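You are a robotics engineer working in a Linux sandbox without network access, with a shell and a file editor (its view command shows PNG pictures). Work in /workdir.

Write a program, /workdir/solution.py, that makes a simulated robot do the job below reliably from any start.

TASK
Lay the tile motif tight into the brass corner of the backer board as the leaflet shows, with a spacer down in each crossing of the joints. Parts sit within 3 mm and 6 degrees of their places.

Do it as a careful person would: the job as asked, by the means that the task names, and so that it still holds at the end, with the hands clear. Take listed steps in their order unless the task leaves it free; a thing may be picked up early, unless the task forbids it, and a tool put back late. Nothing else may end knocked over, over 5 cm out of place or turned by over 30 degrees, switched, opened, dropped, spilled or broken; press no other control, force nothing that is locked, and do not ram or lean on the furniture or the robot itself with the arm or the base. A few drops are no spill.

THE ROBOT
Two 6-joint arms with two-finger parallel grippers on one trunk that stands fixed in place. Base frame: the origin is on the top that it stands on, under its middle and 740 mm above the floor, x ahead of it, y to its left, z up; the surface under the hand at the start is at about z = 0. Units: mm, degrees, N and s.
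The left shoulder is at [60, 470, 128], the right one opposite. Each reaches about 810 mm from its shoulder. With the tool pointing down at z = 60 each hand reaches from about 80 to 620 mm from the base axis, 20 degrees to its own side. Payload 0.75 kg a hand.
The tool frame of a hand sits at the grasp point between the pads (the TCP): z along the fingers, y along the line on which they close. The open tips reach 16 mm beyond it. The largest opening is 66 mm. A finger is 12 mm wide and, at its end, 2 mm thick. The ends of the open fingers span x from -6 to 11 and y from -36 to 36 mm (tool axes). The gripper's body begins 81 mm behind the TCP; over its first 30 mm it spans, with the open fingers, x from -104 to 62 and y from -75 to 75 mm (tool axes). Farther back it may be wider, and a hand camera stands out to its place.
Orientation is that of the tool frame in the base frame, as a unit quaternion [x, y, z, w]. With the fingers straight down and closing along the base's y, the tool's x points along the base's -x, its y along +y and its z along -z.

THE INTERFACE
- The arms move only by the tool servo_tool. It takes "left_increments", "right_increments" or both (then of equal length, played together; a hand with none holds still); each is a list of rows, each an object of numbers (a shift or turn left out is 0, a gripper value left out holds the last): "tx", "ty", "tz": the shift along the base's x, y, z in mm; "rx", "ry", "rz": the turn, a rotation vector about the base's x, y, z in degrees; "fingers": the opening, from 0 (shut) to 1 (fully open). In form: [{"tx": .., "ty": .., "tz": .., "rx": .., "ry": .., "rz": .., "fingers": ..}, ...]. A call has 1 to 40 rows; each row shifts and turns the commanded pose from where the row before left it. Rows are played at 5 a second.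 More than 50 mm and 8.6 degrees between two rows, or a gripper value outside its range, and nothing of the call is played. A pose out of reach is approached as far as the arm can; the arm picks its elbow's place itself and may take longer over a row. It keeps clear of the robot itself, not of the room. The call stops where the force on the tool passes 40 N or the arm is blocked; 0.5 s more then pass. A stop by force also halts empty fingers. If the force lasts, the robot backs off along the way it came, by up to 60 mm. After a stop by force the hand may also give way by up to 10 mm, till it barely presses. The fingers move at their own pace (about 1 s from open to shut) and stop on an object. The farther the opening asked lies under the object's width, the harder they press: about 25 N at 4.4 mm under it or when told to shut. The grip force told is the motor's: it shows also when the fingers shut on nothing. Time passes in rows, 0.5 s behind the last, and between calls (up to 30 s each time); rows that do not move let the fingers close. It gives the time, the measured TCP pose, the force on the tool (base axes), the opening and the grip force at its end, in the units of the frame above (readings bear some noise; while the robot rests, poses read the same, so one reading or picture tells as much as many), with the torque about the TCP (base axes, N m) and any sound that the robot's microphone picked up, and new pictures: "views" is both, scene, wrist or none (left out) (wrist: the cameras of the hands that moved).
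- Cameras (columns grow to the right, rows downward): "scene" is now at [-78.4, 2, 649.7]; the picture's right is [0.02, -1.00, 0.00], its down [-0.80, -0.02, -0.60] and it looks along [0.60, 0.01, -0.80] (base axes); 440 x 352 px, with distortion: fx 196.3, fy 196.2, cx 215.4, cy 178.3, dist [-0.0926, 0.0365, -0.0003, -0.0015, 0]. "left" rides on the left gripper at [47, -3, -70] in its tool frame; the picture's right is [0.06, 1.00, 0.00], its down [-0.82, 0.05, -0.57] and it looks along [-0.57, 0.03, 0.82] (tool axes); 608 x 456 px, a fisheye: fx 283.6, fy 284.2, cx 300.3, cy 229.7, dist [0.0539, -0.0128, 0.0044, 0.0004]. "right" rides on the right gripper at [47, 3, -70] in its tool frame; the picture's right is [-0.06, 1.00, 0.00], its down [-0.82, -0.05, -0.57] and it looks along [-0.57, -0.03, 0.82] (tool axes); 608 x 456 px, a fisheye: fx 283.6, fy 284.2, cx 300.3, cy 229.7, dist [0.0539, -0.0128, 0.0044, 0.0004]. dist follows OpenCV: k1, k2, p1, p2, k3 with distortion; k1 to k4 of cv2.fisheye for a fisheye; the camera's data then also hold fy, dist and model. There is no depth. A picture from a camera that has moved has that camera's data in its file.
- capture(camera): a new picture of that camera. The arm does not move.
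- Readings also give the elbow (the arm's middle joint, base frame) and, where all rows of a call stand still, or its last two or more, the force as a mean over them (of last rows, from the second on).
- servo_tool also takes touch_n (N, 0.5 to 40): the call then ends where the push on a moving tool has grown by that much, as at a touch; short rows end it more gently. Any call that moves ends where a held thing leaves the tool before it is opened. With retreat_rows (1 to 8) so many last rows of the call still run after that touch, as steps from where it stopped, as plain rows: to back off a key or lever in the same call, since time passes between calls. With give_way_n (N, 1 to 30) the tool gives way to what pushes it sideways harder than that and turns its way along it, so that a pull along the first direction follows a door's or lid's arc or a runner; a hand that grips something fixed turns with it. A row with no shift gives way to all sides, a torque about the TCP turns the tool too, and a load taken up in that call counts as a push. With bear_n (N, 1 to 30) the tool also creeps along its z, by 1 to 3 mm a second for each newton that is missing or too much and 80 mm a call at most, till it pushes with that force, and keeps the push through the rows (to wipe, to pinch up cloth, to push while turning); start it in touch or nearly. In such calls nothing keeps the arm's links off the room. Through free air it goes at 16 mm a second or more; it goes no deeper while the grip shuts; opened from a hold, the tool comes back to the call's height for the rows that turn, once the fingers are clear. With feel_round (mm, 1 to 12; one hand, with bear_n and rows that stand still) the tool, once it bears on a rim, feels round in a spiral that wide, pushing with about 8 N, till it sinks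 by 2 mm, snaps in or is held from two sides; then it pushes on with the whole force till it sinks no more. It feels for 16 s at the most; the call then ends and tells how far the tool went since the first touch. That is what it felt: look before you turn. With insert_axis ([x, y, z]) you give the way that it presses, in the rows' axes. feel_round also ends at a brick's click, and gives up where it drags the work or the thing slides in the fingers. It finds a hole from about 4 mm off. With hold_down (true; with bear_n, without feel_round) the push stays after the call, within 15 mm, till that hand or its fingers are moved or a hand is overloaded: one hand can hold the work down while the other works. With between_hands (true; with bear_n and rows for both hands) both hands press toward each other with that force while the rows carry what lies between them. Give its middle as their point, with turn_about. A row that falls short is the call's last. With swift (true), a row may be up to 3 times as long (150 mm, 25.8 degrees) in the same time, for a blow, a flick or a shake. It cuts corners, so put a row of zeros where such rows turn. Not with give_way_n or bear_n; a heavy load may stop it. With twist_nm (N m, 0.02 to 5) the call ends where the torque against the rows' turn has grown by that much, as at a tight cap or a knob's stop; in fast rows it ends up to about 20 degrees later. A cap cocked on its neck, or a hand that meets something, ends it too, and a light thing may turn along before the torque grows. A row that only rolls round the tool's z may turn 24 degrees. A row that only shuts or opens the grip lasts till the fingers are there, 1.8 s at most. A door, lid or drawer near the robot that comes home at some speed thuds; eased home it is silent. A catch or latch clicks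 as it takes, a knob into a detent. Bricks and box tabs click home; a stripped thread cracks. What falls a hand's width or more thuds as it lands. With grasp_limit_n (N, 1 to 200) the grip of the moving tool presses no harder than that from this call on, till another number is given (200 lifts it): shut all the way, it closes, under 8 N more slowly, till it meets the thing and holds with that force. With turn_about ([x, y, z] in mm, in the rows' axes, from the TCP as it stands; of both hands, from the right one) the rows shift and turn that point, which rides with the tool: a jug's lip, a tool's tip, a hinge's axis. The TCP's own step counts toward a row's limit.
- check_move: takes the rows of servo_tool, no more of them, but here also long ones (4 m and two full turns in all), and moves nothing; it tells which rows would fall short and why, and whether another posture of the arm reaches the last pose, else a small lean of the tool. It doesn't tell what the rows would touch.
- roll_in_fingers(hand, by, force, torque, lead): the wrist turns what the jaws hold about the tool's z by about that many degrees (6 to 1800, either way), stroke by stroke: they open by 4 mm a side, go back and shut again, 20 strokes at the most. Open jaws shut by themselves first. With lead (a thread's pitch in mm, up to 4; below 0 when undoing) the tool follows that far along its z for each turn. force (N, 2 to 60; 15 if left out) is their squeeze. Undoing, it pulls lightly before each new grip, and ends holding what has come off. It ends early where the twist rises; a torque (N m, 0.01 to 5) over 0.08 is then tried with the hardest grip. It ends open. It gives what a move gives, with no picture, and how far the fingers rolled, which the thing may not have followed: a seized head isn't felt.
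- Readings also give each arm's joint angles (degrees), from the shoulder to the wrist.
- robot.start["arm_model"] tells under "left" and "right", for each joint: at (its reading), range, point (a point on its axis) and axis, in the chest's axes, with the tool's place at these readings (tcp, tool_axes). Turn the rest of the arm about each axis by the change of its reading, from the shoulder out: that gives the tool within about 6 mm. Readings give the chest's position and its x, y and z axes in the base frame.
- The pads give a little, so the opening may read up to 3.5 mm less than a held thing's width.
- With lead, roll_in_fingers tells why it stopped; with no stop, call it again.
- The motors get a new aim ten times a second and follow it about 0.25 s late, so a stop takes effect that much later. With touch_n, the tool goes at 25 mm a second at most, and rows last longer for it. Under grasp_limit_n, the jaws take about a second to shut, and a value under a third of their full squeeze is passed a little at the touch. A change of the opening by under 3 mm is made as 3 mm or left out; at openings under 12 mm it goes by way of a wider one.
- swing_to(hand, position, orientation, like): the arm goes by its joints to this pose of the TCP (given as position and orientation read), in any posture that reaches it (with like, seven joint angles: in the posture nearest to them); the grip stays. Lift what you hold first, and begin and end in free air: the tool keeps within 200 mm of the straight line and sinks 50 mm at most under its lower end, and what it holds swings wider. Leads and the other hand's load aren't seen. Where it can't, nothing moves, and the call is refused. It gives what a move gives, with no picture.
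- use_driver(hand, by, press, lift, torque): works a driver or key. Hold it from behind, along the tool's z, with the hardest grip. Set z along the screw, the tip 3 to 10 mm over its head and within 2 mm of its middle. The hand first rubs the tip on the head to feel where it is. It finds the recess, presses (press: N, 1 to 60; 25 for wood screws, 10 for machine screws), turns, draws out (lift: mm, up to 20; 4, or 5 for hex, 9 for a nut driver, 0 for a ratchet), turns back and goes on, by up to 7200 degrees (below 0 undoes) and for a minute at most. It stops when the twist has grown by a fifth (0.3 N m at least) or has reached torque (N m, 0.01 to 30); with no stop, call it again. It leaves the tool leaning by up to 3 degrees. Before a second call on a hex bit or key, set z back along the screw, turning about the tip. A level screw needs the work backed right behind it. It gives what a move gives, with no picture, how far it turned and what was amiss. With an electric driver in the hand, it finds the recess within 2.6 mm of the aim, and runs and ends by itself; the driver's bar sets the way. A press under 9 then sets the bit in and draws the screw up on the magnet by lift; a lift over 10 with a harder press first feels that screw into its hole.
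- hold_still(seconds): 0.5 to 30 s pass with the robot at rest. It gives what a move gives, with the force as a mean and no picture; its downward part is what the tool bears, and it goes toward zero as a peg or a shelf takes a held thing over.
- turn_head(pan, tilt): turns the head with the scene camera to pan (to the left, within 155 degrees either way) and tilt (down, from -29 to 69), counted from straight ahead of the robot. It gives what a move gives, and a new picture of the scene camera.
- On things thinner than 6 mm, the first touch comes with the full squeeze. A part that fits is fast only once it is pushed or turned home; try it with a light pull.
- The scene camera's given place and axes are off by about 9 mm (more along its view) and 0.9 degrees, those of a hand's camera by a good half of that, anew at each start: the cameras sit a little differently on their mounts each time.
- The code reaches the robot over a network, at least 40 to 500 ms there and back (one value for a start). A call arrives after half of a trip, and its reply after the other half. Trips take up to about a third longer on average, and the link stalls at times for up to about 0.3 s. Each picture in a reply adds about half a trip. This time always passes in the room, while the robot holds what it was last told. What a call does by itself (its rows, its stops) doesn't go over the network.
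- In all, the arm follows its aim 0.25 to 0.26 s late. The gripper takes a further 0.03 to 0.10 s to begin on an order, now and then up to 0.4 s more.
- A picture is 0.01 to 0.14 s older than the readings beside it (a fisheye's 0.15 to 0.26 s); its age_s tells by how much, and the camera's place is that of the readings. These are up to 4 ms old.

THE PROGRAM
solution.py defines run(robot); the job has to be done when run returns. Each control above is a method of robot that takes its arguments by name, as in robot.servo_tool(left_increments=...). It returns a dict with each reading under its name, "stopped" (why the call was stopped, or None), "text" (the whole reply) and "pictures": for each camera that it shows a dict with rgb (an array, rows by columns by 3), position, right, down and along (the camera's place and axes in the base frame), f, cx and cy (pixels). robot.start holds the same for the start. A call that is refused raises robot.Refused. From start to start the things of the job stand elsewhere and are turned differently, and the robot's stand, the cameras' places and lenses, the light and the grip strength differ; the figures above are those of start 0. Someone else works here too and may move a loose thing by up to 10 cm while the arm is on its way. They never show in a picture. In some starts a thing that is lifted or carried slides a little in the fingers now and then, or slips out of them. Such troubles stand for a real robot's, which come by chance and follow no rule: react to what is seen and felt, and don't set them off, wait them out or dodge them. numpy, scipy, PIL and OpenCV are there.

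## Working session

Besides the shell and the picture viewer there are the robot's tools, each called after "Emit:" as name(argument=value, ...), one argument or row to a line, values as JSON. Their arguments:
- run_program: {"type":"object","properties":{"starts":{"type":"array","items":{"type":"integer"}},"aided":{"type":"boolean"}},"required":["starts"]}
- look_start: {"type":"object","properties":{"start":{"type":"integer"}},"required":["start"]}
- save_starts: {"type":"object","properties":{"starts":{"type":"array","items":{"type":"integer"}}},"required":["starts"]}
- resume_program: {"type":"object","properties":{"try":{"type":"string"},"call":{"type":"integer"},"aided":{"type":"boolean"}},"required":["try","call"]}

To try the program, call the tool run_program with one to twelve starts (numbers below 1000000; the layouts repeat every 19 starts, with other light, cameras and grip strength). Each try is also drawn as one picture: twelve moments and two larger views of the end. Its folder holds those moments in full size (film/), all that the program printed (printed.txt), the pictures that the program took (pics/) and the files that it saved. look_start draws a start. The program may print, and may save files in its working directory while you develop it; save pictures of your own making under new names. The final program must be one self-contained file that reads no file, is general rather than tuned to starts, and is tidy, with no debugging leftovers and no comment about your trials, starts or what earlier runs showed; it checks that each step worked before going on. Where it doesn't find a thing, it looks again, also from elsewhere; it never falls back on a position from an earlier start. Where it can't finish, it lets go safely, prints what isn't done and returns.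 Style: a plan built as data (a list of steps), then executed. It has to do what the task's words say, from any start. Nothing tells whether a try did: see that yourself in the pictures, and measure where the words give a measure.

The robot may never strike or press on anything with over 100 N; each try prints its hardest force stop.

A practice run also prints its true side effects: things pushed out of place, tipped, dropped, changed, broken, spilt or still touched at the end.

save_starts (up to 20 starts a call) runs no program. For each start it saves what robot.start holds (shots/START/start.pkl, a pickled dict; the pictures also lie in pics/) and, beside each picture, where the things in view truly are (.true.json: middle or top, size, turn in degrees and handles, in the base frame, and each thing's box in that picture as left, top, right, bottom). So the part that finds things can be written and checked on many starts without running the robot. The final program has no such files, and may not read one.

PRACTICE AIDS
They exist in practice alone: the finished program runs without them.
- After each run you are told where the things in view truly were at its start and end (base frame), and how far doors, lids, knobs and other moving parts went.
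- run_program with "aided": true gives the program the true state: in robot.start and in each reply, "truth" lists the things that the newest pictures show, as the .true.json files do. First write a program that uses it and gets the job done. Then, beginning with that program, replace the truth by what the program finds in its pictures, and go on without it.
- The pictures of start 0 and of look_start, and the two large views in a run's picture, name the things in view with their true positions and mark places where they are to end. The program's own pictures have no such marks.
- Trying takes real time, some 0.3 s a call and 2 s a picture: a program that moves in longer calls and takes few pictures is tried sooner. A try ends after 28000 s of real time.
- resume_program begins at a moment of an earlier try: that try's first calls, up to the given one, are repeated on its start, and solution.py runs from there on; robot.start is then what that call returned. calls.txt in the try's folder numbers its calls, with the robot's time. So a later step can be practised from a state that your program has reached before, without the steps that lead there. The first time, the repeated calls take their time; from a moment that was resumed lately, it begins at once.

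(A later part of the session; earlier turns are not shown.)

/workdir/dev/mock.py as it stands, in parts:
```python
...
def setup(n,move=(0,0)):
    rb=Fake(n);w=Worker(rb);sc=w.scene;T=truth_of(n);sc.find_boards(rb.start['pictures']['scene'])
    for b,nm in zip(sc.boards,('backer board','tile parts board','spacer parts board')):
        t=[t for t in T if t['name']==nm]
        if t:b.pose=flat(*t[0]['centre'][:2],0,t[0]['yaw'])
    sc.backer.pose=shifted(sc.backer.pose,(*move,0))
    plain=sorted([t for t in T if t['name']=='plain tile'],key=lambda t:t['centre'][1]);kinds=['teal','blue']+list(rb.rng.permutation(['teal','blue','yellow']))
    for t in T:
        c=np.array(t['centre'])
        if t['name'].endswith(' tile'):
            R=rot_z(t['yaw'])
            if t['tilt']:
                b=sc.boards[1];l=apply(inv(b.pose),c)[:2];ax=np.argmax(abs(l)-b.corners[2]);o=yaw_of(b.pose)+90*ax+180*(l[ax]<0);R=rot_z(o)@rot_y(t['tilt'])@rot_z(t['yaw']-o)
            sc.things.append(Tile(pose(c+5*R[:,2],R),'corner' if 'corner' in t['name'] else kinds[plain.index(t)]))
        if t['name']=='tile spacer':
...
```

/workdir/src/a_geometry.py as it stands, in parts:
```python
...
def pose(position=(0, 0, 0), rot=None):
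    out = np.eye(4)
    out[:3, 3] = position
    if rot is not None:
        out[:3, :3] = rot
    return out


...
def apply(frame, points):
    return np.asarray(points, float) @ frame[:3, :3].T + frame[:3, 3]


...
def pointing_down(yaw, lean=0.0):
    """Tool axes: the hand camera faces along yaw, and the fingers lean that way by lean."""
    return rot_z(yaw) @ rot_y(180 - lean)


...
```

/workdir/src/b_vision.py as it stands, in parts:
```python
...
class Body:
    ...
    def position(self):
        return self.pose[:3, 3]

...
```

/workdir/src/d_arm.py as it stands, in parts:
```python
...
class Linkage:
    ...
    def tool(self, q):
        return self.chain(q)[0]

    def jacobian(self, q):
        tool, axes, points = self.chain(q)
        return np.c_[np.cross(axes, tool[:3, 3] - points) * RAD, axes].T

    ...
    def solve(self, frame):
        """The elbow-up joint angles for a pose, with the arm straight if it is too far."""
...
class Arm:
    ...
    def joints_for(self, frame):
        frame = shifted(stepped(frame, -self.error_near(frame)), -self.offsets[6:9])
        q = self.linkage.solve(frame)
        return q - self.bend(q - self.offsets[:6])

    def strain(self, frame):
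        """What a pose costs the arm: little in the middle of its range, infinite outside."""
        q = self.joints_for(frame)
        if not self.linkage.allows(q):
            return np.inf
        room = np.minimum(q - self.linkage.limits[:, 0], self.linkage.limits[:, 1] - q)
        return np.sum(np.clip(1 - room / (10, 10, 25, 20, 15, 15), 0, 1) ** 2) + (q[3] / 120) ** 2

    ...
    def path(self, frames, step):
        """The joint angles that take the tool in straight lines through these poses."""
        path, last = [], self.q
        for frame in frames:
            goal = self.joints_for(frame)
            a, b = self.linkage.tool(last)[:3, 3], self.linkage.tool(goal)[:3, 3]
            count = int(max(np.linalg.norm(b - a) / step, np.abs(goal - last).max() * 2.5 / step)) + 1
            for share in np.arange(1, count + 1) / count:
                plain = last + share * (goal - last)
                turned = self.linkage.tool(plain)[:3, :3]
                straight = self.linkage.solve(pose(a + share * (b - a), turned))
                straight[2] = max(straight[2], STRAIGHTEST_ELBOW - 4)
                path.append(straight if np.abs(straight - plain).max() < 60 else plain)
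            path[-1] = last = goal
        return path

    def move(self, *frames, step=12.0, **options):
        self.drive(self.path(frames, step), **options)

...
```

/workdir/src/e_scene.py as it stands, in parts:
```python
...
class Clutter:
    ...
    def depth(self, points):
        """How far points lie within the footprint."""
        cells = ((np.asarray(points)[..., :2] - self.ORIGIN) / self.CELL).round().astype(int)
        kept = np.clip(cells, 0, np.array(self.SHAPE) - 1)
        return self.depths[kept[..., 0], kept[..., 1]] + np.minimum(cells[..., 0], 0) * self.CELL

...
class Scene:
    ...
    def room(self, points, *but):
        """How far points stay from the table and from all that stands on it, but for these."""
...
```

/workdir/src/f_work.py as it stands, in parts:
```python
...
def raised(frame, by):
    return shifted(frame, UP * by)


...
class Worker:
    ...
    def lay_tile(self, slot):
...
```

```bash
cd /workdir; (python3 dev/mock.py 2 3 4 6 7 8 9 10 > /tmp/a.txt 2>&1 & python3 dev/mock.py 11 12 13 14 15 16 17 18 > /tmp/b.txt 2>&1; wait); cat /tmp/a.txt /tmp/b.txt
```

```text
2 sim 604 s, 311 calls, 171 pics, cpu 11 lc0 rt0 rc0 lb0 ly0 rb0 lc0 lt0 lc14 rs54 rs0 rs0 rs0
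   lay the teal tile in row 3, column 2 no hand can take a tile to its place
3 sim 356 s, 183 calls, 99 pics, cpu 5 lc0 rt0 rc0 lb21 ly0 rb0 lc0
Traceback (most recent call last):
  File "/workdir/dev/mock.py", line 64, in <module>
    try: step[1](w,*step[2])
         ~~~~~~~^^^^^^^^^^^^
  File "/workdir/src/f_work.py", line 306, in lay_tile
    self.place_tile(slot)
    ~~~~~~~~~~~~~~~^^^^^^
  File "/workdir/src/f_work.py", line 236, in place_tile
    self.take_tile(arm, tile, grip)
    ~~~~~~~~~~~~~~^^^^^^^^^^^^^^^^^
  File "/workdir/src/f_work.py", line 183, in take_tile
    self.find_again(self.travel(arm, shifted(tile.pose @ grip, 45 * normal), Arm.FULL_OPENING), tile)
                    ~~~~~~~~~~~^^^^^^^^^^^^^^^^^^^^^^^^^^^^^^^^^^^^^^^^^^^^^^^^^^^^^^^^^^^^^^^
  File "/workdir/src/f_work.py", line 75, in travel
    self.cruise(arm, goal, opening, look)
    ~~~~~~~~~~~^^^^^^^^^^^^^^^^^^^^^^^^^^
  File "/workdir/src/f_work.py", line 86, in cruise
    arm.drive(arm.path([start, end, goal], 36), opening=opening, look=look)
    ~~~~~~~~~^^^^^^^^^^^^^^^^^^^^^^^^^^^^^^^^^^^^^^^^^^^^^^^^^^^^^^^^^^^^^^
  File "/workdir/src/d_arm.py", line 221, in drive
    self.play(aims, **options)
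    ~~~~~~~~~^^^^^^^^^^^^^^^^^
  File "/workdir/src/d_arm.py", line 194, in play
    reply = self.robot.servo_tool(**call)
  File "/workdir/dev/mock.py", line 14, in servo_tool
    assert np.linalg.norm(st[:3])<50*m and np.linalg.norm(st[3:])<8.6*m,st
           ^^^^^^^^^^^^^^^^^^^^^^^^^^^^^^^^^^^^^^^^^^^^^^^^^^^^^^^^^^^^
AssertionError: [ -2.33 -25.68 -33.00   6.17   2.33 -25.04]
   lay the corner tile in row 1, column 1 no hand can push a tile
11 sim 66 s, 28 calls, 18 pics, cpu 1 lc0
12 sim 643 s, 328 calls, 182 pics, cpu 12 lc0 lt0 rc0 lb0 ly0 rb0 lc19 rt0 lc0 rs0 rs0 rs54 rs54 rs116 rs54
   lay the corner tile in row 3, column 3 no hand can take a tile to its place
13 sim 402 s, 207 calls, 111 pics, cpu 6 lc0 lt0 lc0 lb0 ly0 rb0 rc0 rt0
14 sim 600 s, 309 calls, 169 pics, cpu 11 lc0 lt19 rc0 lb18 ly0 rb0 lc0 rt0 lc19 rs0 rs0 rs0 rs0
15 sim 625 s, 322 calls, 179 pics, cpu 11 lc0 rt0 lc0 lb0 ly0 rb0 lc0 lt0 rc0 rs0 rs0 rs0 rs116 rs54
   lay the corner tile in row 1, column 1 no hand can push a tile
16 sim 65 s, 28 calls, 18 pics, cpu 1 lc0
   lay the corner tile in row 1, column 1 no hand can push a tile
17 sim 63 s, 27 calls, 17 pics, cpu 1 lc0
18 sim 647 s, 330 calls, 183 pics, cpu 11 lc0 rt0 rc0 lb15 ly0 rb0 lc0 lt0 lc0 ls0 rs0 rs0 rs116 rs116 rs54
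```

```bash
cd /workdir; cat > dev/t4.py <<'E'
exec(open('/workdir/dev/mock.py').read().split("if __name__")[0])
rb,w=setup(1);sc=w.scene;L,R=w.arms
print(L.linkage.lengths,L.linkage.limits.T)
for z in(46,90):
  for lean in(-20,-10,0,10,20,30,40):
    r=300
    while np.isfinite(L.strain(pose((60+r*.6,470-r*.8,z),pointing_down(-53,lean)))): r+=2
    print(z,lean,r,end='; ')
  print()
for y in(-200,-150,-100,0,100,150,200,300,400): print(y,[x for x in range(400,700,5) if sc.clutter.depth(np.array([x,y]))>0][:1],end='')
print()
oc=w.cost
def cost(arm,frame,points,*but,margin=1):
    c=oc(arm,frame,points,*but,margin=margin)
    if margin<1: print(arm.side,frame[:3,3],frame[:3,2],'strain %.1f %.1f'%(arm.strain(frame),arm.strain(raised(frame,45))),'body %.0f'%sc.room(apply(frame,HAND_POINTS)),'tips %.1f'%sc.room(apply(frame,points),*but),arm.joints_for(frame).round())
    return c
w.cost=cost
try: w.lay_tile((0,0))
except Trouble as e: print(e)
E
python3 dev/t4.py | tail -34 | cut -c1-170; python3 dev/t4.py | head -6
```

```text
right [ 394.08   22.87   52.69] [ 0.16  0.26 -0.95] strain 0.0 0.0 body 1 tips 9.3 [  56.00   41.00   63.00    1.00   58.00 -127.00]
right [ 406.76   23.09   53.85] [-0.33  0.25 -0.91] strain inf inf body -58 tips -19.8 [  47.00   68.00   12.00   25.00  101.00 -127.00]
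right [ 390.15   22.80   51.39] [ 0.33  0.26 -0.91] strain 0.0 0.0 body 18 tips 8.1 [  59.00   37.00   72.00  -11.00   48.00 -119.00]
right [ 410.86   23.17   53.03] [-0.49  0.25 -0.84] strain inf inf body -72 tips -34.1 [  45.00   70.00   12.00   33.00  107.00 -125.00]
right [ 386.58   22.74   49.43] [ 0.48  0.27 -0.84] strain 0.1 0.0 body 28 tips 6.5 [  62.00   35.00   79.00  -27.00   41.00 -106.00]
left [ 400.39   29.42   53.29] [ 0.26  0.00 -0.97] strain 0.0 0.0 body 30 tips -10.2 [ 57.00  39.00  65.00 -14.00  68.00 -28.00]
left [ 400.31   33.69   53.94] [ 0.26 -0.16 -0.95] strain 0.0 0.0 body 34 tips -10.2 [ 55.00  33.00  77.00  -8.00  54.00 -29.00]
left [ 400.46   25.26   52.69] [ 0.26  0.17 -0.95] strain 0.2 0.5 body 18 tips -13.3 [ 59.00  48.00  50.00 -18.00  83.00 -29.00]
left [ 400.24   37.94   53.85] [ 0.26 -0.33 -0.91] strain 0.0 0.0 body 30 tips -8.2 [ 52.00  28.00  87.00  -1.00  40.00 -34.00]
left [ 400.53   21.33   51.39] [ 0.25  0.33 -0.91] strain inf inf body 7 tips -19.8 [ 61.00  61.00  26.00 -23.00 102.00 -34.00]
left [ 400.17   42.04   53.03] [ 0.27 -0.48 -0.84] strain 0.0 0.0 body 22 tips -1.3 [ 49.00  25.00  96.00  14.00  27.00 -46.00]
left [ 400.59   17.76   49.43] [ 0.25  0.49 -0.84] strain inf inf body -8 tips -19.8 [ 62.00  70.00  12.00 -30.00 115.00 -40.00]
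left [ 400.26   36.62   53.29] [ 0.26  0.00 -0.97] strain 0.0 0.0 body 28 tips -10.2 [ 56.00  38.00  67.00 -14.00  67.00 152.00]
left [ 400.33   32.34   53.94] [ 0.26  0.17 -0.95] strain 0.1 0.3 body 20 tips -10.2 [ 59.00  46.00  53.00 -18.00  82.00 151.00]
left [ 400.19   40.78   52.69] [ 0.26 -0.16 -0.95] strain 0.0 0.0 body 28 tips -10.2 [ 54.00  32.00  79.00  -8.00  53.00 151.00]
left [ 400.41   28.09   53.85] [ 0.25  0.33 -0.91] strain inf inf body 11 tips -18.1 [ 60.00  58.00  33.00 -23.00  99.00 147.00]
left [ 400.12   44.70   51.39] [ 0.26 -0.33 -0.91] strain 0.0 0.0 body 26 tips -3.4 [ 51.00  28.00  89.00  -0.00  39.00 145.00]
left [ 400.48   23.99   53.03] [ 0.25  0.49 -0.84] strain inf inf body -2 tips -19.8 [ 62.00  70.00  12.00 -30.00 115.00 140.00]
left [ 400.06   48.27   49.43] [ 0.27 -0.48 -0.84] strain 0.0 0.0 body 26 tips -1.3 [  49.00   25.00   97.00   15.00   26.00  132.00]
right [ 400.39   29.42   53.29] [ 0.26  0.00 -0.97] strain 0.8 inf body 30 tips -10.2 [ 60.00  53.00  39.00 -13.00  80.00 150.00]
right [ 400.31   33.69   53.94] [ 0.26 -0.16 -0.95] strain inf inf body 34 tips -10.2 [ 62.00  68.00  12.00 -18.00 101.00 146.00]
right [ 400.46   25.26   52.69] [ 0.26  0.17 -0.95] strain 0.0 0.1 body 18 tips -13.3 [ 58.00  44.00  58.00  -8.00  62.00 151.00]
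right [ 400.24   37.94   53.85] [ 0.26 -0.33 -0.91] strain inf inf body 30 tips -8.2 [ 63.00  69.00  12.00 -24.00 108.00 144.00]
right [ 400.53   21.33   51.39] [ 0.25  0.33 -0.91] strain 0.0 0.0 body 7 tips -19.8 [ 56.00  37.00  71.00  -2.00  46.00 148.00]
right [ 400.17   42.04   53.03] [ 0.27 -0.48 -0.84] strain inf inf body 22 tips -1.3 [ 65.00  71.00  12.00 -29.00 115.00 141.00]
right [ 400.59   17.76   49.43] [ 0.25  0.49 -0.84] strain 0.0 0.0 body -8 tips -19.8 [  53.00   33.00   82.00   10.00   32.00  140.00]
right [ 400.26   36.62   53.29] [ 0.26  0.00 -0.97] strain inf inf body 28 tips -10.2 [ 60.00  56.00  34.00 -13.00  82.00 -30.00]
right [ 400.33   32.34   53.94] [ 0.26  0.17 -0.95] strain 0.1 0.2 body 20 tips -10.2 [ 58.00  45.00  55.00  -8.00  64.00 -29.00]
right [ 400.19   40.78   52.69] [ 0.26 -0.16 -0.95] strain inf inf body 28 tips -10.2 [ 62.00  68.00  12.00 -18.00 101.00 -34.00]
right [ 400.41   28.09   53.85] [ 0.25  0.33 -0.91] strain 0.0 0.0 body 11 tips -18.1 [ 56.00  38.00  69.00  -2.00  48.00 -31.00]
right [ 400.12   44.70   51.39] [ 0.26 -0.33 -0.91] strain inf inf body 26 tips -3.4 [ 64.00  69.00  12.00 -24.00 108.00 -36.00]
right [ 400.48   23.99   53.03] [ 0.25  0.49 -0.84] strain 0.0 0.0 body -2 tips -19.8 [ 54.00  34.00  80.00   9.00  33.00 -39.00]
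right [ 400.06   48.27   49.43] [ 0.27 -0.48 -0.84] strain inf inf body 26 tips -1.3 [ 65.00  71.00  12.00 -29.00 115.00 -38.00]
no hand can push a tile
[ 305.89  300.01  199.82] [[-168.00  -97.00   36.00 -168.00  -98.00 -168.00]
 [ 168.00   63.00  171.00  168.00  119.00  168.00]]
46 -20 516; 46 -10 548; 46 0 582; 46 10 616; 46 20 652; 46 30 686; 46 40 300; 
90 -20 506; 90 -10 536; 90 0 570; 90 10 606; 90 20 642; 90 30 678; 90 40 304; 
-200 [580]-150 [490]-100 [450]0 [450]100 [480]150 [585]200 [510]300 [505]400 [515]
left [ 405.44   23.07   53.29] [-0.00  0.26 -0.97] strain inf inf body -31 tips -5.4 [ 55.00  67.00  12.00  -9.00 113.00  54.00]
```

```bash
cd /workdir; python3 - <<'E'
s=open('src/d_arm.py').read()
old=s[s.index('                plain = last + share'):s.index('            path[-1] = last = goal')]
new='''                q = last + share * (goal - last)
                for _ in range(2):
                    rows, miss = self.linkage.jacobian(q)[:3, :3], a + share * (b - a) - self.linkage.tool(q)[:3, 3]
                    q[:3] += np.linalg.solve(rows.T @ rows + 0.2 * np.eye(3), rows.T @ miss)
                path.append(q)
'''
s=s.replace(old,new)
open('src/d_arm.py','w').write(s)
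s=open('dev/mock.py').read()
s=s.replace("    plain=sorted(","""    X=np.arange(90)[:,None]*5+300.;Y=np.arange(240)[None]*5-600.
    sc.clutter.depths=np.maximum(np.minimum(X-max(490,sc.backer.position[0]-move[0]+135),170-abs(Y)),np.minimum(X-510,Y-170))
    plain=sorted(""")
open('dev/mock.py','w').write(s)
E
cat > dev/harness.py <<'E'


# ---- dev harness
import pickle, traceback, functools
LOG = []; STACK = []
def _strip(r):
    r = dict(r)
    if r.get("pictures"):
        r["pictures"] = {k: {a: b for a, b in p.items() if a != "rgb"} for k, p in r["pictures"].items()}
    return r
class Spy:
    def __init__(s, robot):
        s.robot = robot; s.start = robot.start; s.Refused = robot.Refused; s.n = 0
    def __getattr__(s, name):
        def call(**kw):
            r = getattr(s.robot, name)(**kw); s.n += 1
            LOG.append(dict(what="call", n=s.n, name=name, kw=kw, r=_strip(r), stack=list(STACK)))
            return r
        return call
def _state(sc):
    return dict(boards=[b.pose for b in sc.boards], shares=[(b.seen, b.expected) for b in sc.fixtures],
                things=[(id(t), t.kind, t.pose, "loose" if t.parent is None else "backer" if t.parent is sc.backer else t.parent.side, t.seen, t.expected, t.match) for t in sc.things],
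                arms={a.side: dict(pose=a.pose, camera=a.camera, opening=a.opening, offsets=a.offsets.copy(), gain=a.gain, push_error=a.push_error, q=a.q) for a in sc.arms})
def _trace(cls, name, snap=False):
    f = getattr(cls, name)
    @functools.wraps(f)
    def g(self, *a, **k):
        STACK.append(name + "".join(" %s" % (x,) for x in a if isinstance(x, (tuple, int, np.integer))))
        try:
            return f(self, *a, **k)
        except Trouble as e:
            if not getattr(e, "logged", 0):
                e.logged = 1; LOG.append(dict(what="trouble", n=SPY.n, text=str(e), stack=list(STACK)))
            raise
        finally:
            if snap:
                LOG.append(dict(what=name, n=SPY.n, stack=list(STACK), side=a[0].side if name == "look" else None, state=_state(getattr(self, "scene", self))))
            STACK.pop()
    setattr(cls, name, g)
for _n in ("look", "locate", "update", "find_boards"): _trace(Scene, _n, True)
for _n in [n for n in vars(Worker) if not n.startswith("_") and n not in ("cost", "wanted", "lies", "landing", "crossing", "seats", "check_hold", "skew") and callable(vars(Worker)[n]) and not isinstance(vars(Worker)[n], staticmethod)]:
    _trace(Worker, _n, _n in ("lay_tile", "set_spacer", "close_up"))
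PLAN = [(a, getattr(Worker, b.__name__, b), c) for a, b, c in PLAN]
_run = run
def run(robot):
    global SPY
    SPY = Spy(robot)
    try:
        _run(SPY)
    except Exception:
        print(traceback.format_exc()[-700:])
    pickle.dump(dict(start=_strip(robot.start), log=LOG), open("log.pkl", "wb"))
E
cat > dev/build.py <<'E'
import sys,glob
src=''.join(open(f).read() for f in sorted(glob.glob('/workdir/src/[a-z]_*.py')))
for extra in sys.argv[1:]: src+=open('/workdir/dev/'+extra+'.py').read()
compile(src,'solution.py','exec');open('/workdir/solution.py','w').write(src);print(src.count('\n'),'lines')
E
(python3 dev/mock.py 1 2 3 4 5 6 7 8 9 10 > /tmp/a.txt 2>&1 & python3 dev/mock.py 11 12 13 14 15 16 17 18 > /tmp/b.txt 2>&1; wait); cat /tmp/a.txt /tmp/b.txt
```

```text
1 sim 611 s, 310 calls, 170 pics, cpu 9 lc19 rt0 rc0 lb0 ly17 rb0 lc0 lt0 lc0 rs0 rs0 rs0 rs54
2 sim 606 s, 311 calls, 171 pics, cpu 10 lc0 rt0 rc0 lb0 ly0 rb0 lc0 lt0 lc14 rs54 rs0 rs0 rs0
3 sim 601 s, 310 calls, 170 pics, cpu 11 lc0 lt19 rc0 lb21 ly0 rb0 lc0 rt0 lc0 rs0 rs0 rs0 rs0
   lay the blue tile in row 2, column 3 no hand can take a tile to its place
4 sim 263 s, 133 calls, 72 pics, cpu 4 lc0 rt0 rc0 rb0 ly0
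5 sim 649 s, 329 calls, 183 pics, cpu 11 lc0 lt15 rc0 lb0 ly0 rb0 lc0 rt0 lc18 rs0 rs0 rs0 rs180 rs116 rs54
6 sim 616 s, 319 calls, 177 pics, cpu 9 rc0 rt0 lc18 lb0 ly0 rb0 lc0 lt25 lc0 rs0 rs0 rs54 rs116 rs54
   set spacer 4 no hand can right a spacer
7 sim 526 s, 266 calls, 148 pics, cpu 9 lc0 rt0 rc0 lb0 ly0 rb0 lc0 lt0 lc15 rs0 rs0 rs0
   lay the corner tile in row 3, column 1 no hand can push a tile
8 sim 345 s, 175 calls, 95 pics, cpu 5 rc0 rt0 lc18 rb0 ly0 lb0 lc0
9 sim 623 s, 319 calls, 176 pics, cpu 10 lc0 lt0 rc0 lb17 ly0 rb0 lc0 rt0 lc0 rs54 rs0 rs54 rs116 rs54
10 sim 674 s, 339 calls, 190 pics, cpu 11 lc18 rt0 rc0 lb0 ly0 rb0 lc0 lt0 lc25 rs0 rs116 rs54 rs116 rs54 rs116 rs54
11 sim 620 s, 319 calls, 176 pics, cpu 10 lc0 lt0 rc0 lb0 ly18 rb0 lc0 rt0 lc18 rs0 rs0 rs0 rs116 rs54
   set spacer 3 no spacer gets into the fingers
12 sim 640 s, 328 calls, 189 pics, cpu 18 lc0 lt0 rc0 lb0 ly0 rb0 lc19 rt0 lc0 rs0 rs0 rs54 rs54 rs54 rs54 rs54 rs54 rs54 rs54
   lay the corner tile in row 3, column 3 no hand can take a tile to its place
13 sim 402 s, 207 calls, 111 pics, cpu 5 lc0 lt0 lc0 lb0 ly0 rb0 rc0 rt0
14 sim 601 s, 309 calls, 169 pics, cpu 10 lc0 lt19 rc0 lb18 ly0 rb0 lc0 rt0 lc19 rs0 rs0 rs0 rs0
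15 sim 617 s, 320 calls, 179 pics, cpu 10 lc0 rt0 rc0 lb0 ly0 rb0 lc0 lt0 lc0 rs0 rs0 rs0 rs116 rs54
16 sim 611 s, 310 calls, 170 pics, cpu 11 lc0 rt0 rc0 lb0 ly0 rb0 lc0 lt0 lc0 rs0 rs0 rs0 rs0
17 sim 623 s, 319 calls, 176 pics, cpu 10 lc0 rt0 rc0 lb18 ly0 rb0 lc0 lt0 lc15 rs0 rs0 rs54 rs116 rs54
18 sim 625 s, 321 calls, 177 pics, cpu 12 lc0 rt0 rc0 lb15 ly0 rb0 lc0 lt0 lc0 ls0 rs0 rs0 rs116 rs54
```

```bash
cd /workdir; python3 dev/build.py harness
```

```text
1916 lines
```

Emit:
run_program(
  starts=[0,1,6,10],
  aided=true,
)

```text
start 0: the program ran to its end; ended at 301 s after 147 calls; force stops 0; side effects: tm board is still touched; picture: runs/008_start0/film.png
truly, at the start (base frame, mm): backer board middle [302.0, -24.0, 18.0], turned -179.0 degrees; corner tile middle [386.0, 141.0, 16.0], turned 89.0 degrees; plain tile middle [458.0, 307.0, 17.0], turned -79.0 degrees; corner tile middle [377.0, 323.0, 17.0], turned -71.0 degrees; plain tile middle [463.0, 181.0, 17.0], turned 0.0 degrees; plain tile middle [221.0, 225.0, 17.0], turned 34.0 degrees; plain tile middle [264.0, -191.0, 29.0], turned -89.0 degrees; corner tile middle [224.0, 369.0, 17.0], turned 86.0 degrees; plain tile middle [266.0, -351.0, 29.0], turned -89.0 degrees; corner tile middle [265.0, -271.0, 29.0], turned 1.0 degrees; tile spacer middle [367.0, -219.0, 29.0], turned -89.0 degrees; tile spacer middle [408.0, -398.0, 13.0], turned -128.0 degrees; tile spacer middle [489.0, -240.0, 13.0], turned -134.0 degrees; tile spacer middle [448.0, -318.0, 29.0], turned -89.0 degrees; spacer parts board middle [335.0, -270.0, 12.0], turned -89.0 degrees; tile parts board middle [332.0, 258.0, 6.0], turned -90.0 degrees
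truly, at the end (base frame, mm): backer board middle [309.0, -33.0, 18.0], turned -179.0 degrees; corner tile middle [386.0, 141.0, 16.0], turned 89.0 degrees; plain tile middle [458.0, 307.0, 17.0], turned -79.0 degrees; plain tile middle [463.0, 181.0, 17.0], turned 0.0 degrees; plain tile middle [221.0, 225.0, 17.0], turned 34.0 degrees; plain tile middle [264.0, -191.0, 29.0], turned -89.0 degrees; corner tile middle [224.0, 369.0, 17.0], turned 86.0 degrees; plain tile middle [266.0, -351.0, 29.0], turned -89.0 degrees; corner tile middle [362.0, -85.0, 31.0], turned -179.0 degrees; tile spacer middle [367.0, -219.0, 29.0], turned -89.0 degrees; tile spacer middle [408.0, -398.0, 13.0], turned -128.0 degrees; tile spacer middle [448.0, -318.0, 29.0], turned -89.0 degrees; spacer parts board middle [335.0, -270.0, 12.0], turned -89.0 degrees; orange t-shirt middle [624.0, -41.0, 50.0], its own corners (two of the hem, then the upper outer ends) [[723.0, -84.0, 6.0], [690.0, -66.0, 5.0], [720.0, -1.0, 35.0], [720.0, -16.0, 8.0]], the middle of its top edge [565.0, -20.0, 82.0], 13% lying open; workwear tub middle [620.0, -35.0, 43.0], turned -90.0 degrees; tile parts board middle [332.0, 258.0, 6.0], turned -90.0 degrees
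truly, parts that move: cabinet jack release button slides from 0 (shut) to 3 (open) mm: -0 at the start, -0 to -0 on the way, -0 at the end
lay the corner tile in row 1, column 1: the right arm stopped short: stopped in row 7 (right hand): the held thing left the tool; the commanded pose is now the measured one
lay the corner tile in row 1, column 1: a corner part has slipped
lay the corner tile in row 1, column 1: a tile does not close up to its place
lay the corner tile in row 1, column 1: a finger does not get down behind a tile
Not done: lay the corner tile in row 1, column 1; lay the teal tile in row 1, column 2; lay the corner tile in row 1, column 3; lay the blue tile in row 2, column 1; lay the yellow tile in row 2, column 2; lay the blue tile in row 2, column 3; lay the corner tile in row 3, column 1; lay the teal tile in row 3, column 2; lay the corner tile in row 3, column 3; set spacer 1; set spacer 2; set spacer 3; set spacer 4; close up the joints; clear the hands

start 1: the program ran to its end; ended at 281 s after 118 calls; force stops 0; side effects: none; picture: runs/008_start1/film.png
truly, at the start (base frame, mm): backer board middle [354.0, -21.0, 18.0], turned -89.0 degrees; corner tile middle [248.0, 354.0, 17.0], turned -2.0 degrees; plain tile middle [395.0, 371.0, 14.0], turned -109.0 degrees; corner tile middle [265.0, 279.0, 17.0], turned 65.0 degrees; plain tile middle [344.0, 157.0, 17.0], turned 137.0 degrees; plain tile middle [437.0, 146.0, 17.0], turned 60.0 degrees; plain tile middle [265.0, -196.0, 29.0], turned -96.0 degrees; corner tile middle [204.0, 198.0, 16.0], turned -107.0 degrees; plain tile middle [248.0, -355.0, 29.0], turned -96.0 degrees; corner tile middle [257.0, -276.0, 29.0], turned -6.0 degrees; tile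 spacer middle [364.0, -237.0, 29.0], turned -96.0 degrees; tile spacer middle [353.0, -336.0, 29.0], turned -96.0 degrees; tile spacer middle [443.0, -246.0, 29.0], turned -96.0 degrees; tile spacer middle [482.0, -305.0, 13.0], turned 19.0 degrees; spacer parts board middle [326.0, -283.0, 12.0], turned -96.0 degrees; tile parts board middle [348.0, 243.0, 6.0], turned -88.0 degrees
truly, at the end (base frame, mm): backer board middle [354.0, -21.0, 18.0], turned -89.0 degrees; corner tile middle [404.0, 34.0, 31.0], turned -89.0 degrees; plain tile middle [395.0, 371.0, 14.0], turned -109.0 degrees; corner tile middle [265.0, 279.0, 17.0], turned 65.0 degrees; plain tile middle [345.0, 157.0, 17.0], turned 137.0 degrees; plain tile middle [437.0, 146.0, 17.0], turned 60.0 degrees; plain tile middle [265.0, -196.0, 29.0], turned -96.0 degrees; corner tile middle [204.0, 198.0, 15.0], turned -107.0 degrees; plain tile middle [248.0, -355.0, 29.0], turned -96.0 degrees; corner tile middle [257.0, -276.0, 29.0], turned -6.0 degrees; tile spacer middle [364.0, -237.0, 29.0], turned -96.0 degrees; tile spacer middle [353.0, -336.0, 29.0], turned -96.0 degrees; tile spacer middle [443.0, -246.0, 29.0], turned -96.0 degrees; tile spacer middle [482.0, -305.0, 13.0], turned 19.0 degrees; tile parts board middle [348.0, 243.0, 6.0], turned -88.0 degrees; orange t-shirt middle [624.0, -41.0, 50.0], its own corners (two of the hem, then the upper outer ends) [[723.0, -84.0, 6.0], [690.0, -66.0, 5.0], [720.0, -1.0, 35.0], [720.0, -16.0, 8.0]], the middle of its top edge [565.0, -20.0, 82.0], 13% lying open
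lay the corner tile in row 1, column 1: a corner part does not get to its place
lay the corner tile in row 1, column 1: a corner part does not get to its place
lay the corner tile in row 1, column 1: no hand can push a tile
lay the corner tile in row 1, column 1: no hand can push a tile
Not done: lay the corner tile in row 1, column 1; lay the teal tile in row 1, column 2; lay the corner tile in row 1, column 3; lay the blue tile in row 2, column 1; lay the yellow tile in row 2, column 2; lay the blue tile in row 2, column 3; lay the corner tile in row 3, column 1; lay the teal tile in row 3, column 2; lay the corner tile in row 3, column 3; set spacer 1; set spacer 2; set spacer 3; set spacer 4; close up the joints; clear the hands

start 6: the program ran to its end; ended at 797 s after 378 calls; force stops 0; side effects: tm spacer0 is still touched; picture: runs/008_start6/film.png
truly, at the start (base frame, mm): backer board middle [278.0, 23.0, 18.0], turned -179.0 degrees; corner tile middle [390.0, 215.0, 17.0], turned 170.0 degrees; plain tile middle [378.0, 366.0, 17.0], turned 25.0 degrees; corner tile middle [305.0, 340.0, 17.0], turned -90.0 degrees; plain tile middle [314.0, 261.0, 17.0], turned 149.0 degrees; plain tile middle [249.0, 175.0, 15.0], turned -89.0 degrees; plain tile middle [211.0, -146.0, 29.0], turned -88.0 degrees; corner tile middle [157.0, 265.0, 16.0], turned -131.0 degrees; plain tile middle [215.0, -306.0, 29.0], turned -88.0 degrees; corner tile middle [213.0, -226.0, 29.0], turned 2.0 degrees; tile spacer middle [314.0, -173.0, 29.0], turned -88.0 degrees; tile spacer middle [369.0, -392.0, 10.0], turned -171.0 degrees; tile spacer middle [394.0, -171.0, 29.0], turned -88.0 degrees; tile spacer middle [440.0, -231.0, 13.0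], turned 130.0 degrees; spacer parts board middle [283.0, -224.0, 12.0], turned -88.0 degrees; tile parts board middle [300.0, 295.0, 6.0], turned -90.0 degrees
truly, at the end (base frame, mm): backer board middle [278.0, 23.0, 18.0], turned -179.0 degrees; corner tile middle [225.0, -32.0, 31.0], turned 91.0 degrees; plain tile middle [278.0, 77.0, 31.0], turned 91.0 degrees; corner tile middle [330.0, 77.0, 31.0], turned -89.0 degrees; plain tile middle [331.0, 23.0, 31.0], turned -89.0 degrees; plain tile middle [279.0, 24.0, 31.0], turned -88.0 degrees; plain tile middle [224.0, 21.0, 31.0], turned -179.0 degrees; corner tile middle [223.0, 76.0, 31.0], turned 1.0 degrees; plain tile middle [280.0, -30.0, 31.0], turned -179.0 degrees; corner tile middle [332.0, -29.0, 31.0], turned -179.0 degrees; tile spacer middle [335.0, -12.0, 74.0], turned -83.0 degrees; tile spacer middle [394.0, -171.0, 29.0], turned -88.0 degrees; spacer parts board middle [283.0, -224.0, 12.0], turned -88.0 degrees; tile parts board middle [300.0, 295.0, 6.0], turned -90.0 degrees; orange t-shirt middle [574.0, 9.0, 50.0], its own corners (two of the hem, then the upper outer ends) [[673.0, -34.0, 6.0], [640.0, -16.0, 5.0], [670.0, 49.0, 35.0], [670.0, 34.0, 8.0]], the middle of its top edge [515.0, 30.0, 82.0], 13% lying open; workwear tub middle [570.0, 15.0, 43.0], turned -90.0 degrees
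lay the blue tile in row 2, column 1: a pushed tile is not where it should be
lay the blue tile in row 2, column 3: a finger does not get down behind a tile
lay the corner tile in row 3, column 3: a corner part is not where it was
set spacer 1: a spacer does not go into its crossing
set spacer 1: a spacer part does not get to its place
set spacer 1: a spacer part does not get to its place
set spacer 1: a spacer part does not get to its place
Not done: set spacer 1; set spacer 2; set spacer 3; set spacer 4; close up the joints; clear the hands

start 10: the program ran to its end; ended at 306 s after 114 calls; force stops 0; side effects: none; picture: runs/008_start10/film.png
truly, at the start (base frame, mm): backer board middle [302.0, -13.0, 18.0], turned -86.0 degrees; corner tile middle [329.0, 369.0, 15.0], turned 112.0 degrees; plain tile middle [209.0, 209.0, 17.0], turned 82.0 degrees; corner tile middle [406.0, 366.0, 16.0], turned 95.0 degrees; plain tile middle [290.0, 287.0, 17.0], turned -94.0 degrees; plain tile middle [160.0, 313.0, 17.0], turned 29.0 degrees; plain tile middle [230.0, -195.0, 29.0], turned -90.0 degrees; corner tile middle [379.0, 158.0, 17.0], turned 170.0 degrees; plain tile middle [230.0, -355.0, 29.0], turned -90.0 degrees; corner tile middle [230.0, -275.0, 29.0], turned 0.0 degrees; tile spacer middle [476.0, -372.0, 10.0], turned -134.0 degrees; tile spacer middle [398.0, -414.0, 10.0], turned 97.0 degrees; tile spacer middle [412.0, -225.0, 29.0], turned -90.0 degrees; tile spacer middle [356.0, -424.0, 10.0], turned -14.0 degrees; tile parts board middle [299.0, 246.0, 6.0], turned -89.0 degrees; spacer parts board middle [300.0, -275.0, 12.0], turned -90.0 degrees
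truly, at the end (base frame, mm): backer board middle [302.0, -13.0, 18.0], turned -86.0 degrees; corner tile middle [329.0, 369.0, 15.0], turned 112.0 degrees; plain tile middle [209.0, 209.0, 17.0], turned 82.0 degrees; corner tile middle [406.0, 366.0, 16.0], turned 95.0 degrees; plain tile middle [290.0, 287.0, 17.0], turned -94.0 degrees; plain tile middle [160.0, 313.0, 17.0], turned 29.0 degrees; plain tile middle [230.0, -195.0, 29.0], turned -90.0 degrees; corner tile middle [379.0, 158.0, 17.0], turned 170.0 degrees; plain tile middle [355.0, -8.0, 31.0], turned -86.0 degrees; corner tile middle [351.0, 43.0, 31.0], turned -86.0 degrees; tile spacer middle [476.0, -372.0, 10.0], turned -134.0 degrees; tile spacer middle [398.0, -414.0, 10.0], turned 97.0 degrees; tile spacer middle [412.0, -225.0, 29.0], turned -90.0 degrees; tile spacer middle [356.0, -424.0, 10.0], turned -14.0 degrees; tile leaflet middle [565.0, 354.0, 133.0], turned -88.0 degrees; tile parts board middle [299.0, 246.0, 6.0], turned -89.0 degrees
lay the teal tile in row 1, column 2: no hand can push a tile
lay the corner tile in row 1, column 3: no hand can take a tile to its place
lay the corner tile in row 1, column 3: no hand can take a tile to its place
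lay the corner tile in row 1, column 3: no hand can take a tile to its place
lay the corner tile in row 1, column 3: no hand can take a tile to its place
Not done: lay the corner tile in row 1, column 3; lay the blue tile in row 2, column 1; lay the yellow tile in row 2, column 2; lay the blue tile in row 2, column 3; lay the corner tile in row 3, column 1; lay the teal tile in row 3, column 2; lay the corner tile in row 3, column 3; set spacer 1; set spacer 2; set spacer 3; set spacer 4; close up the joints; clear the hands
```

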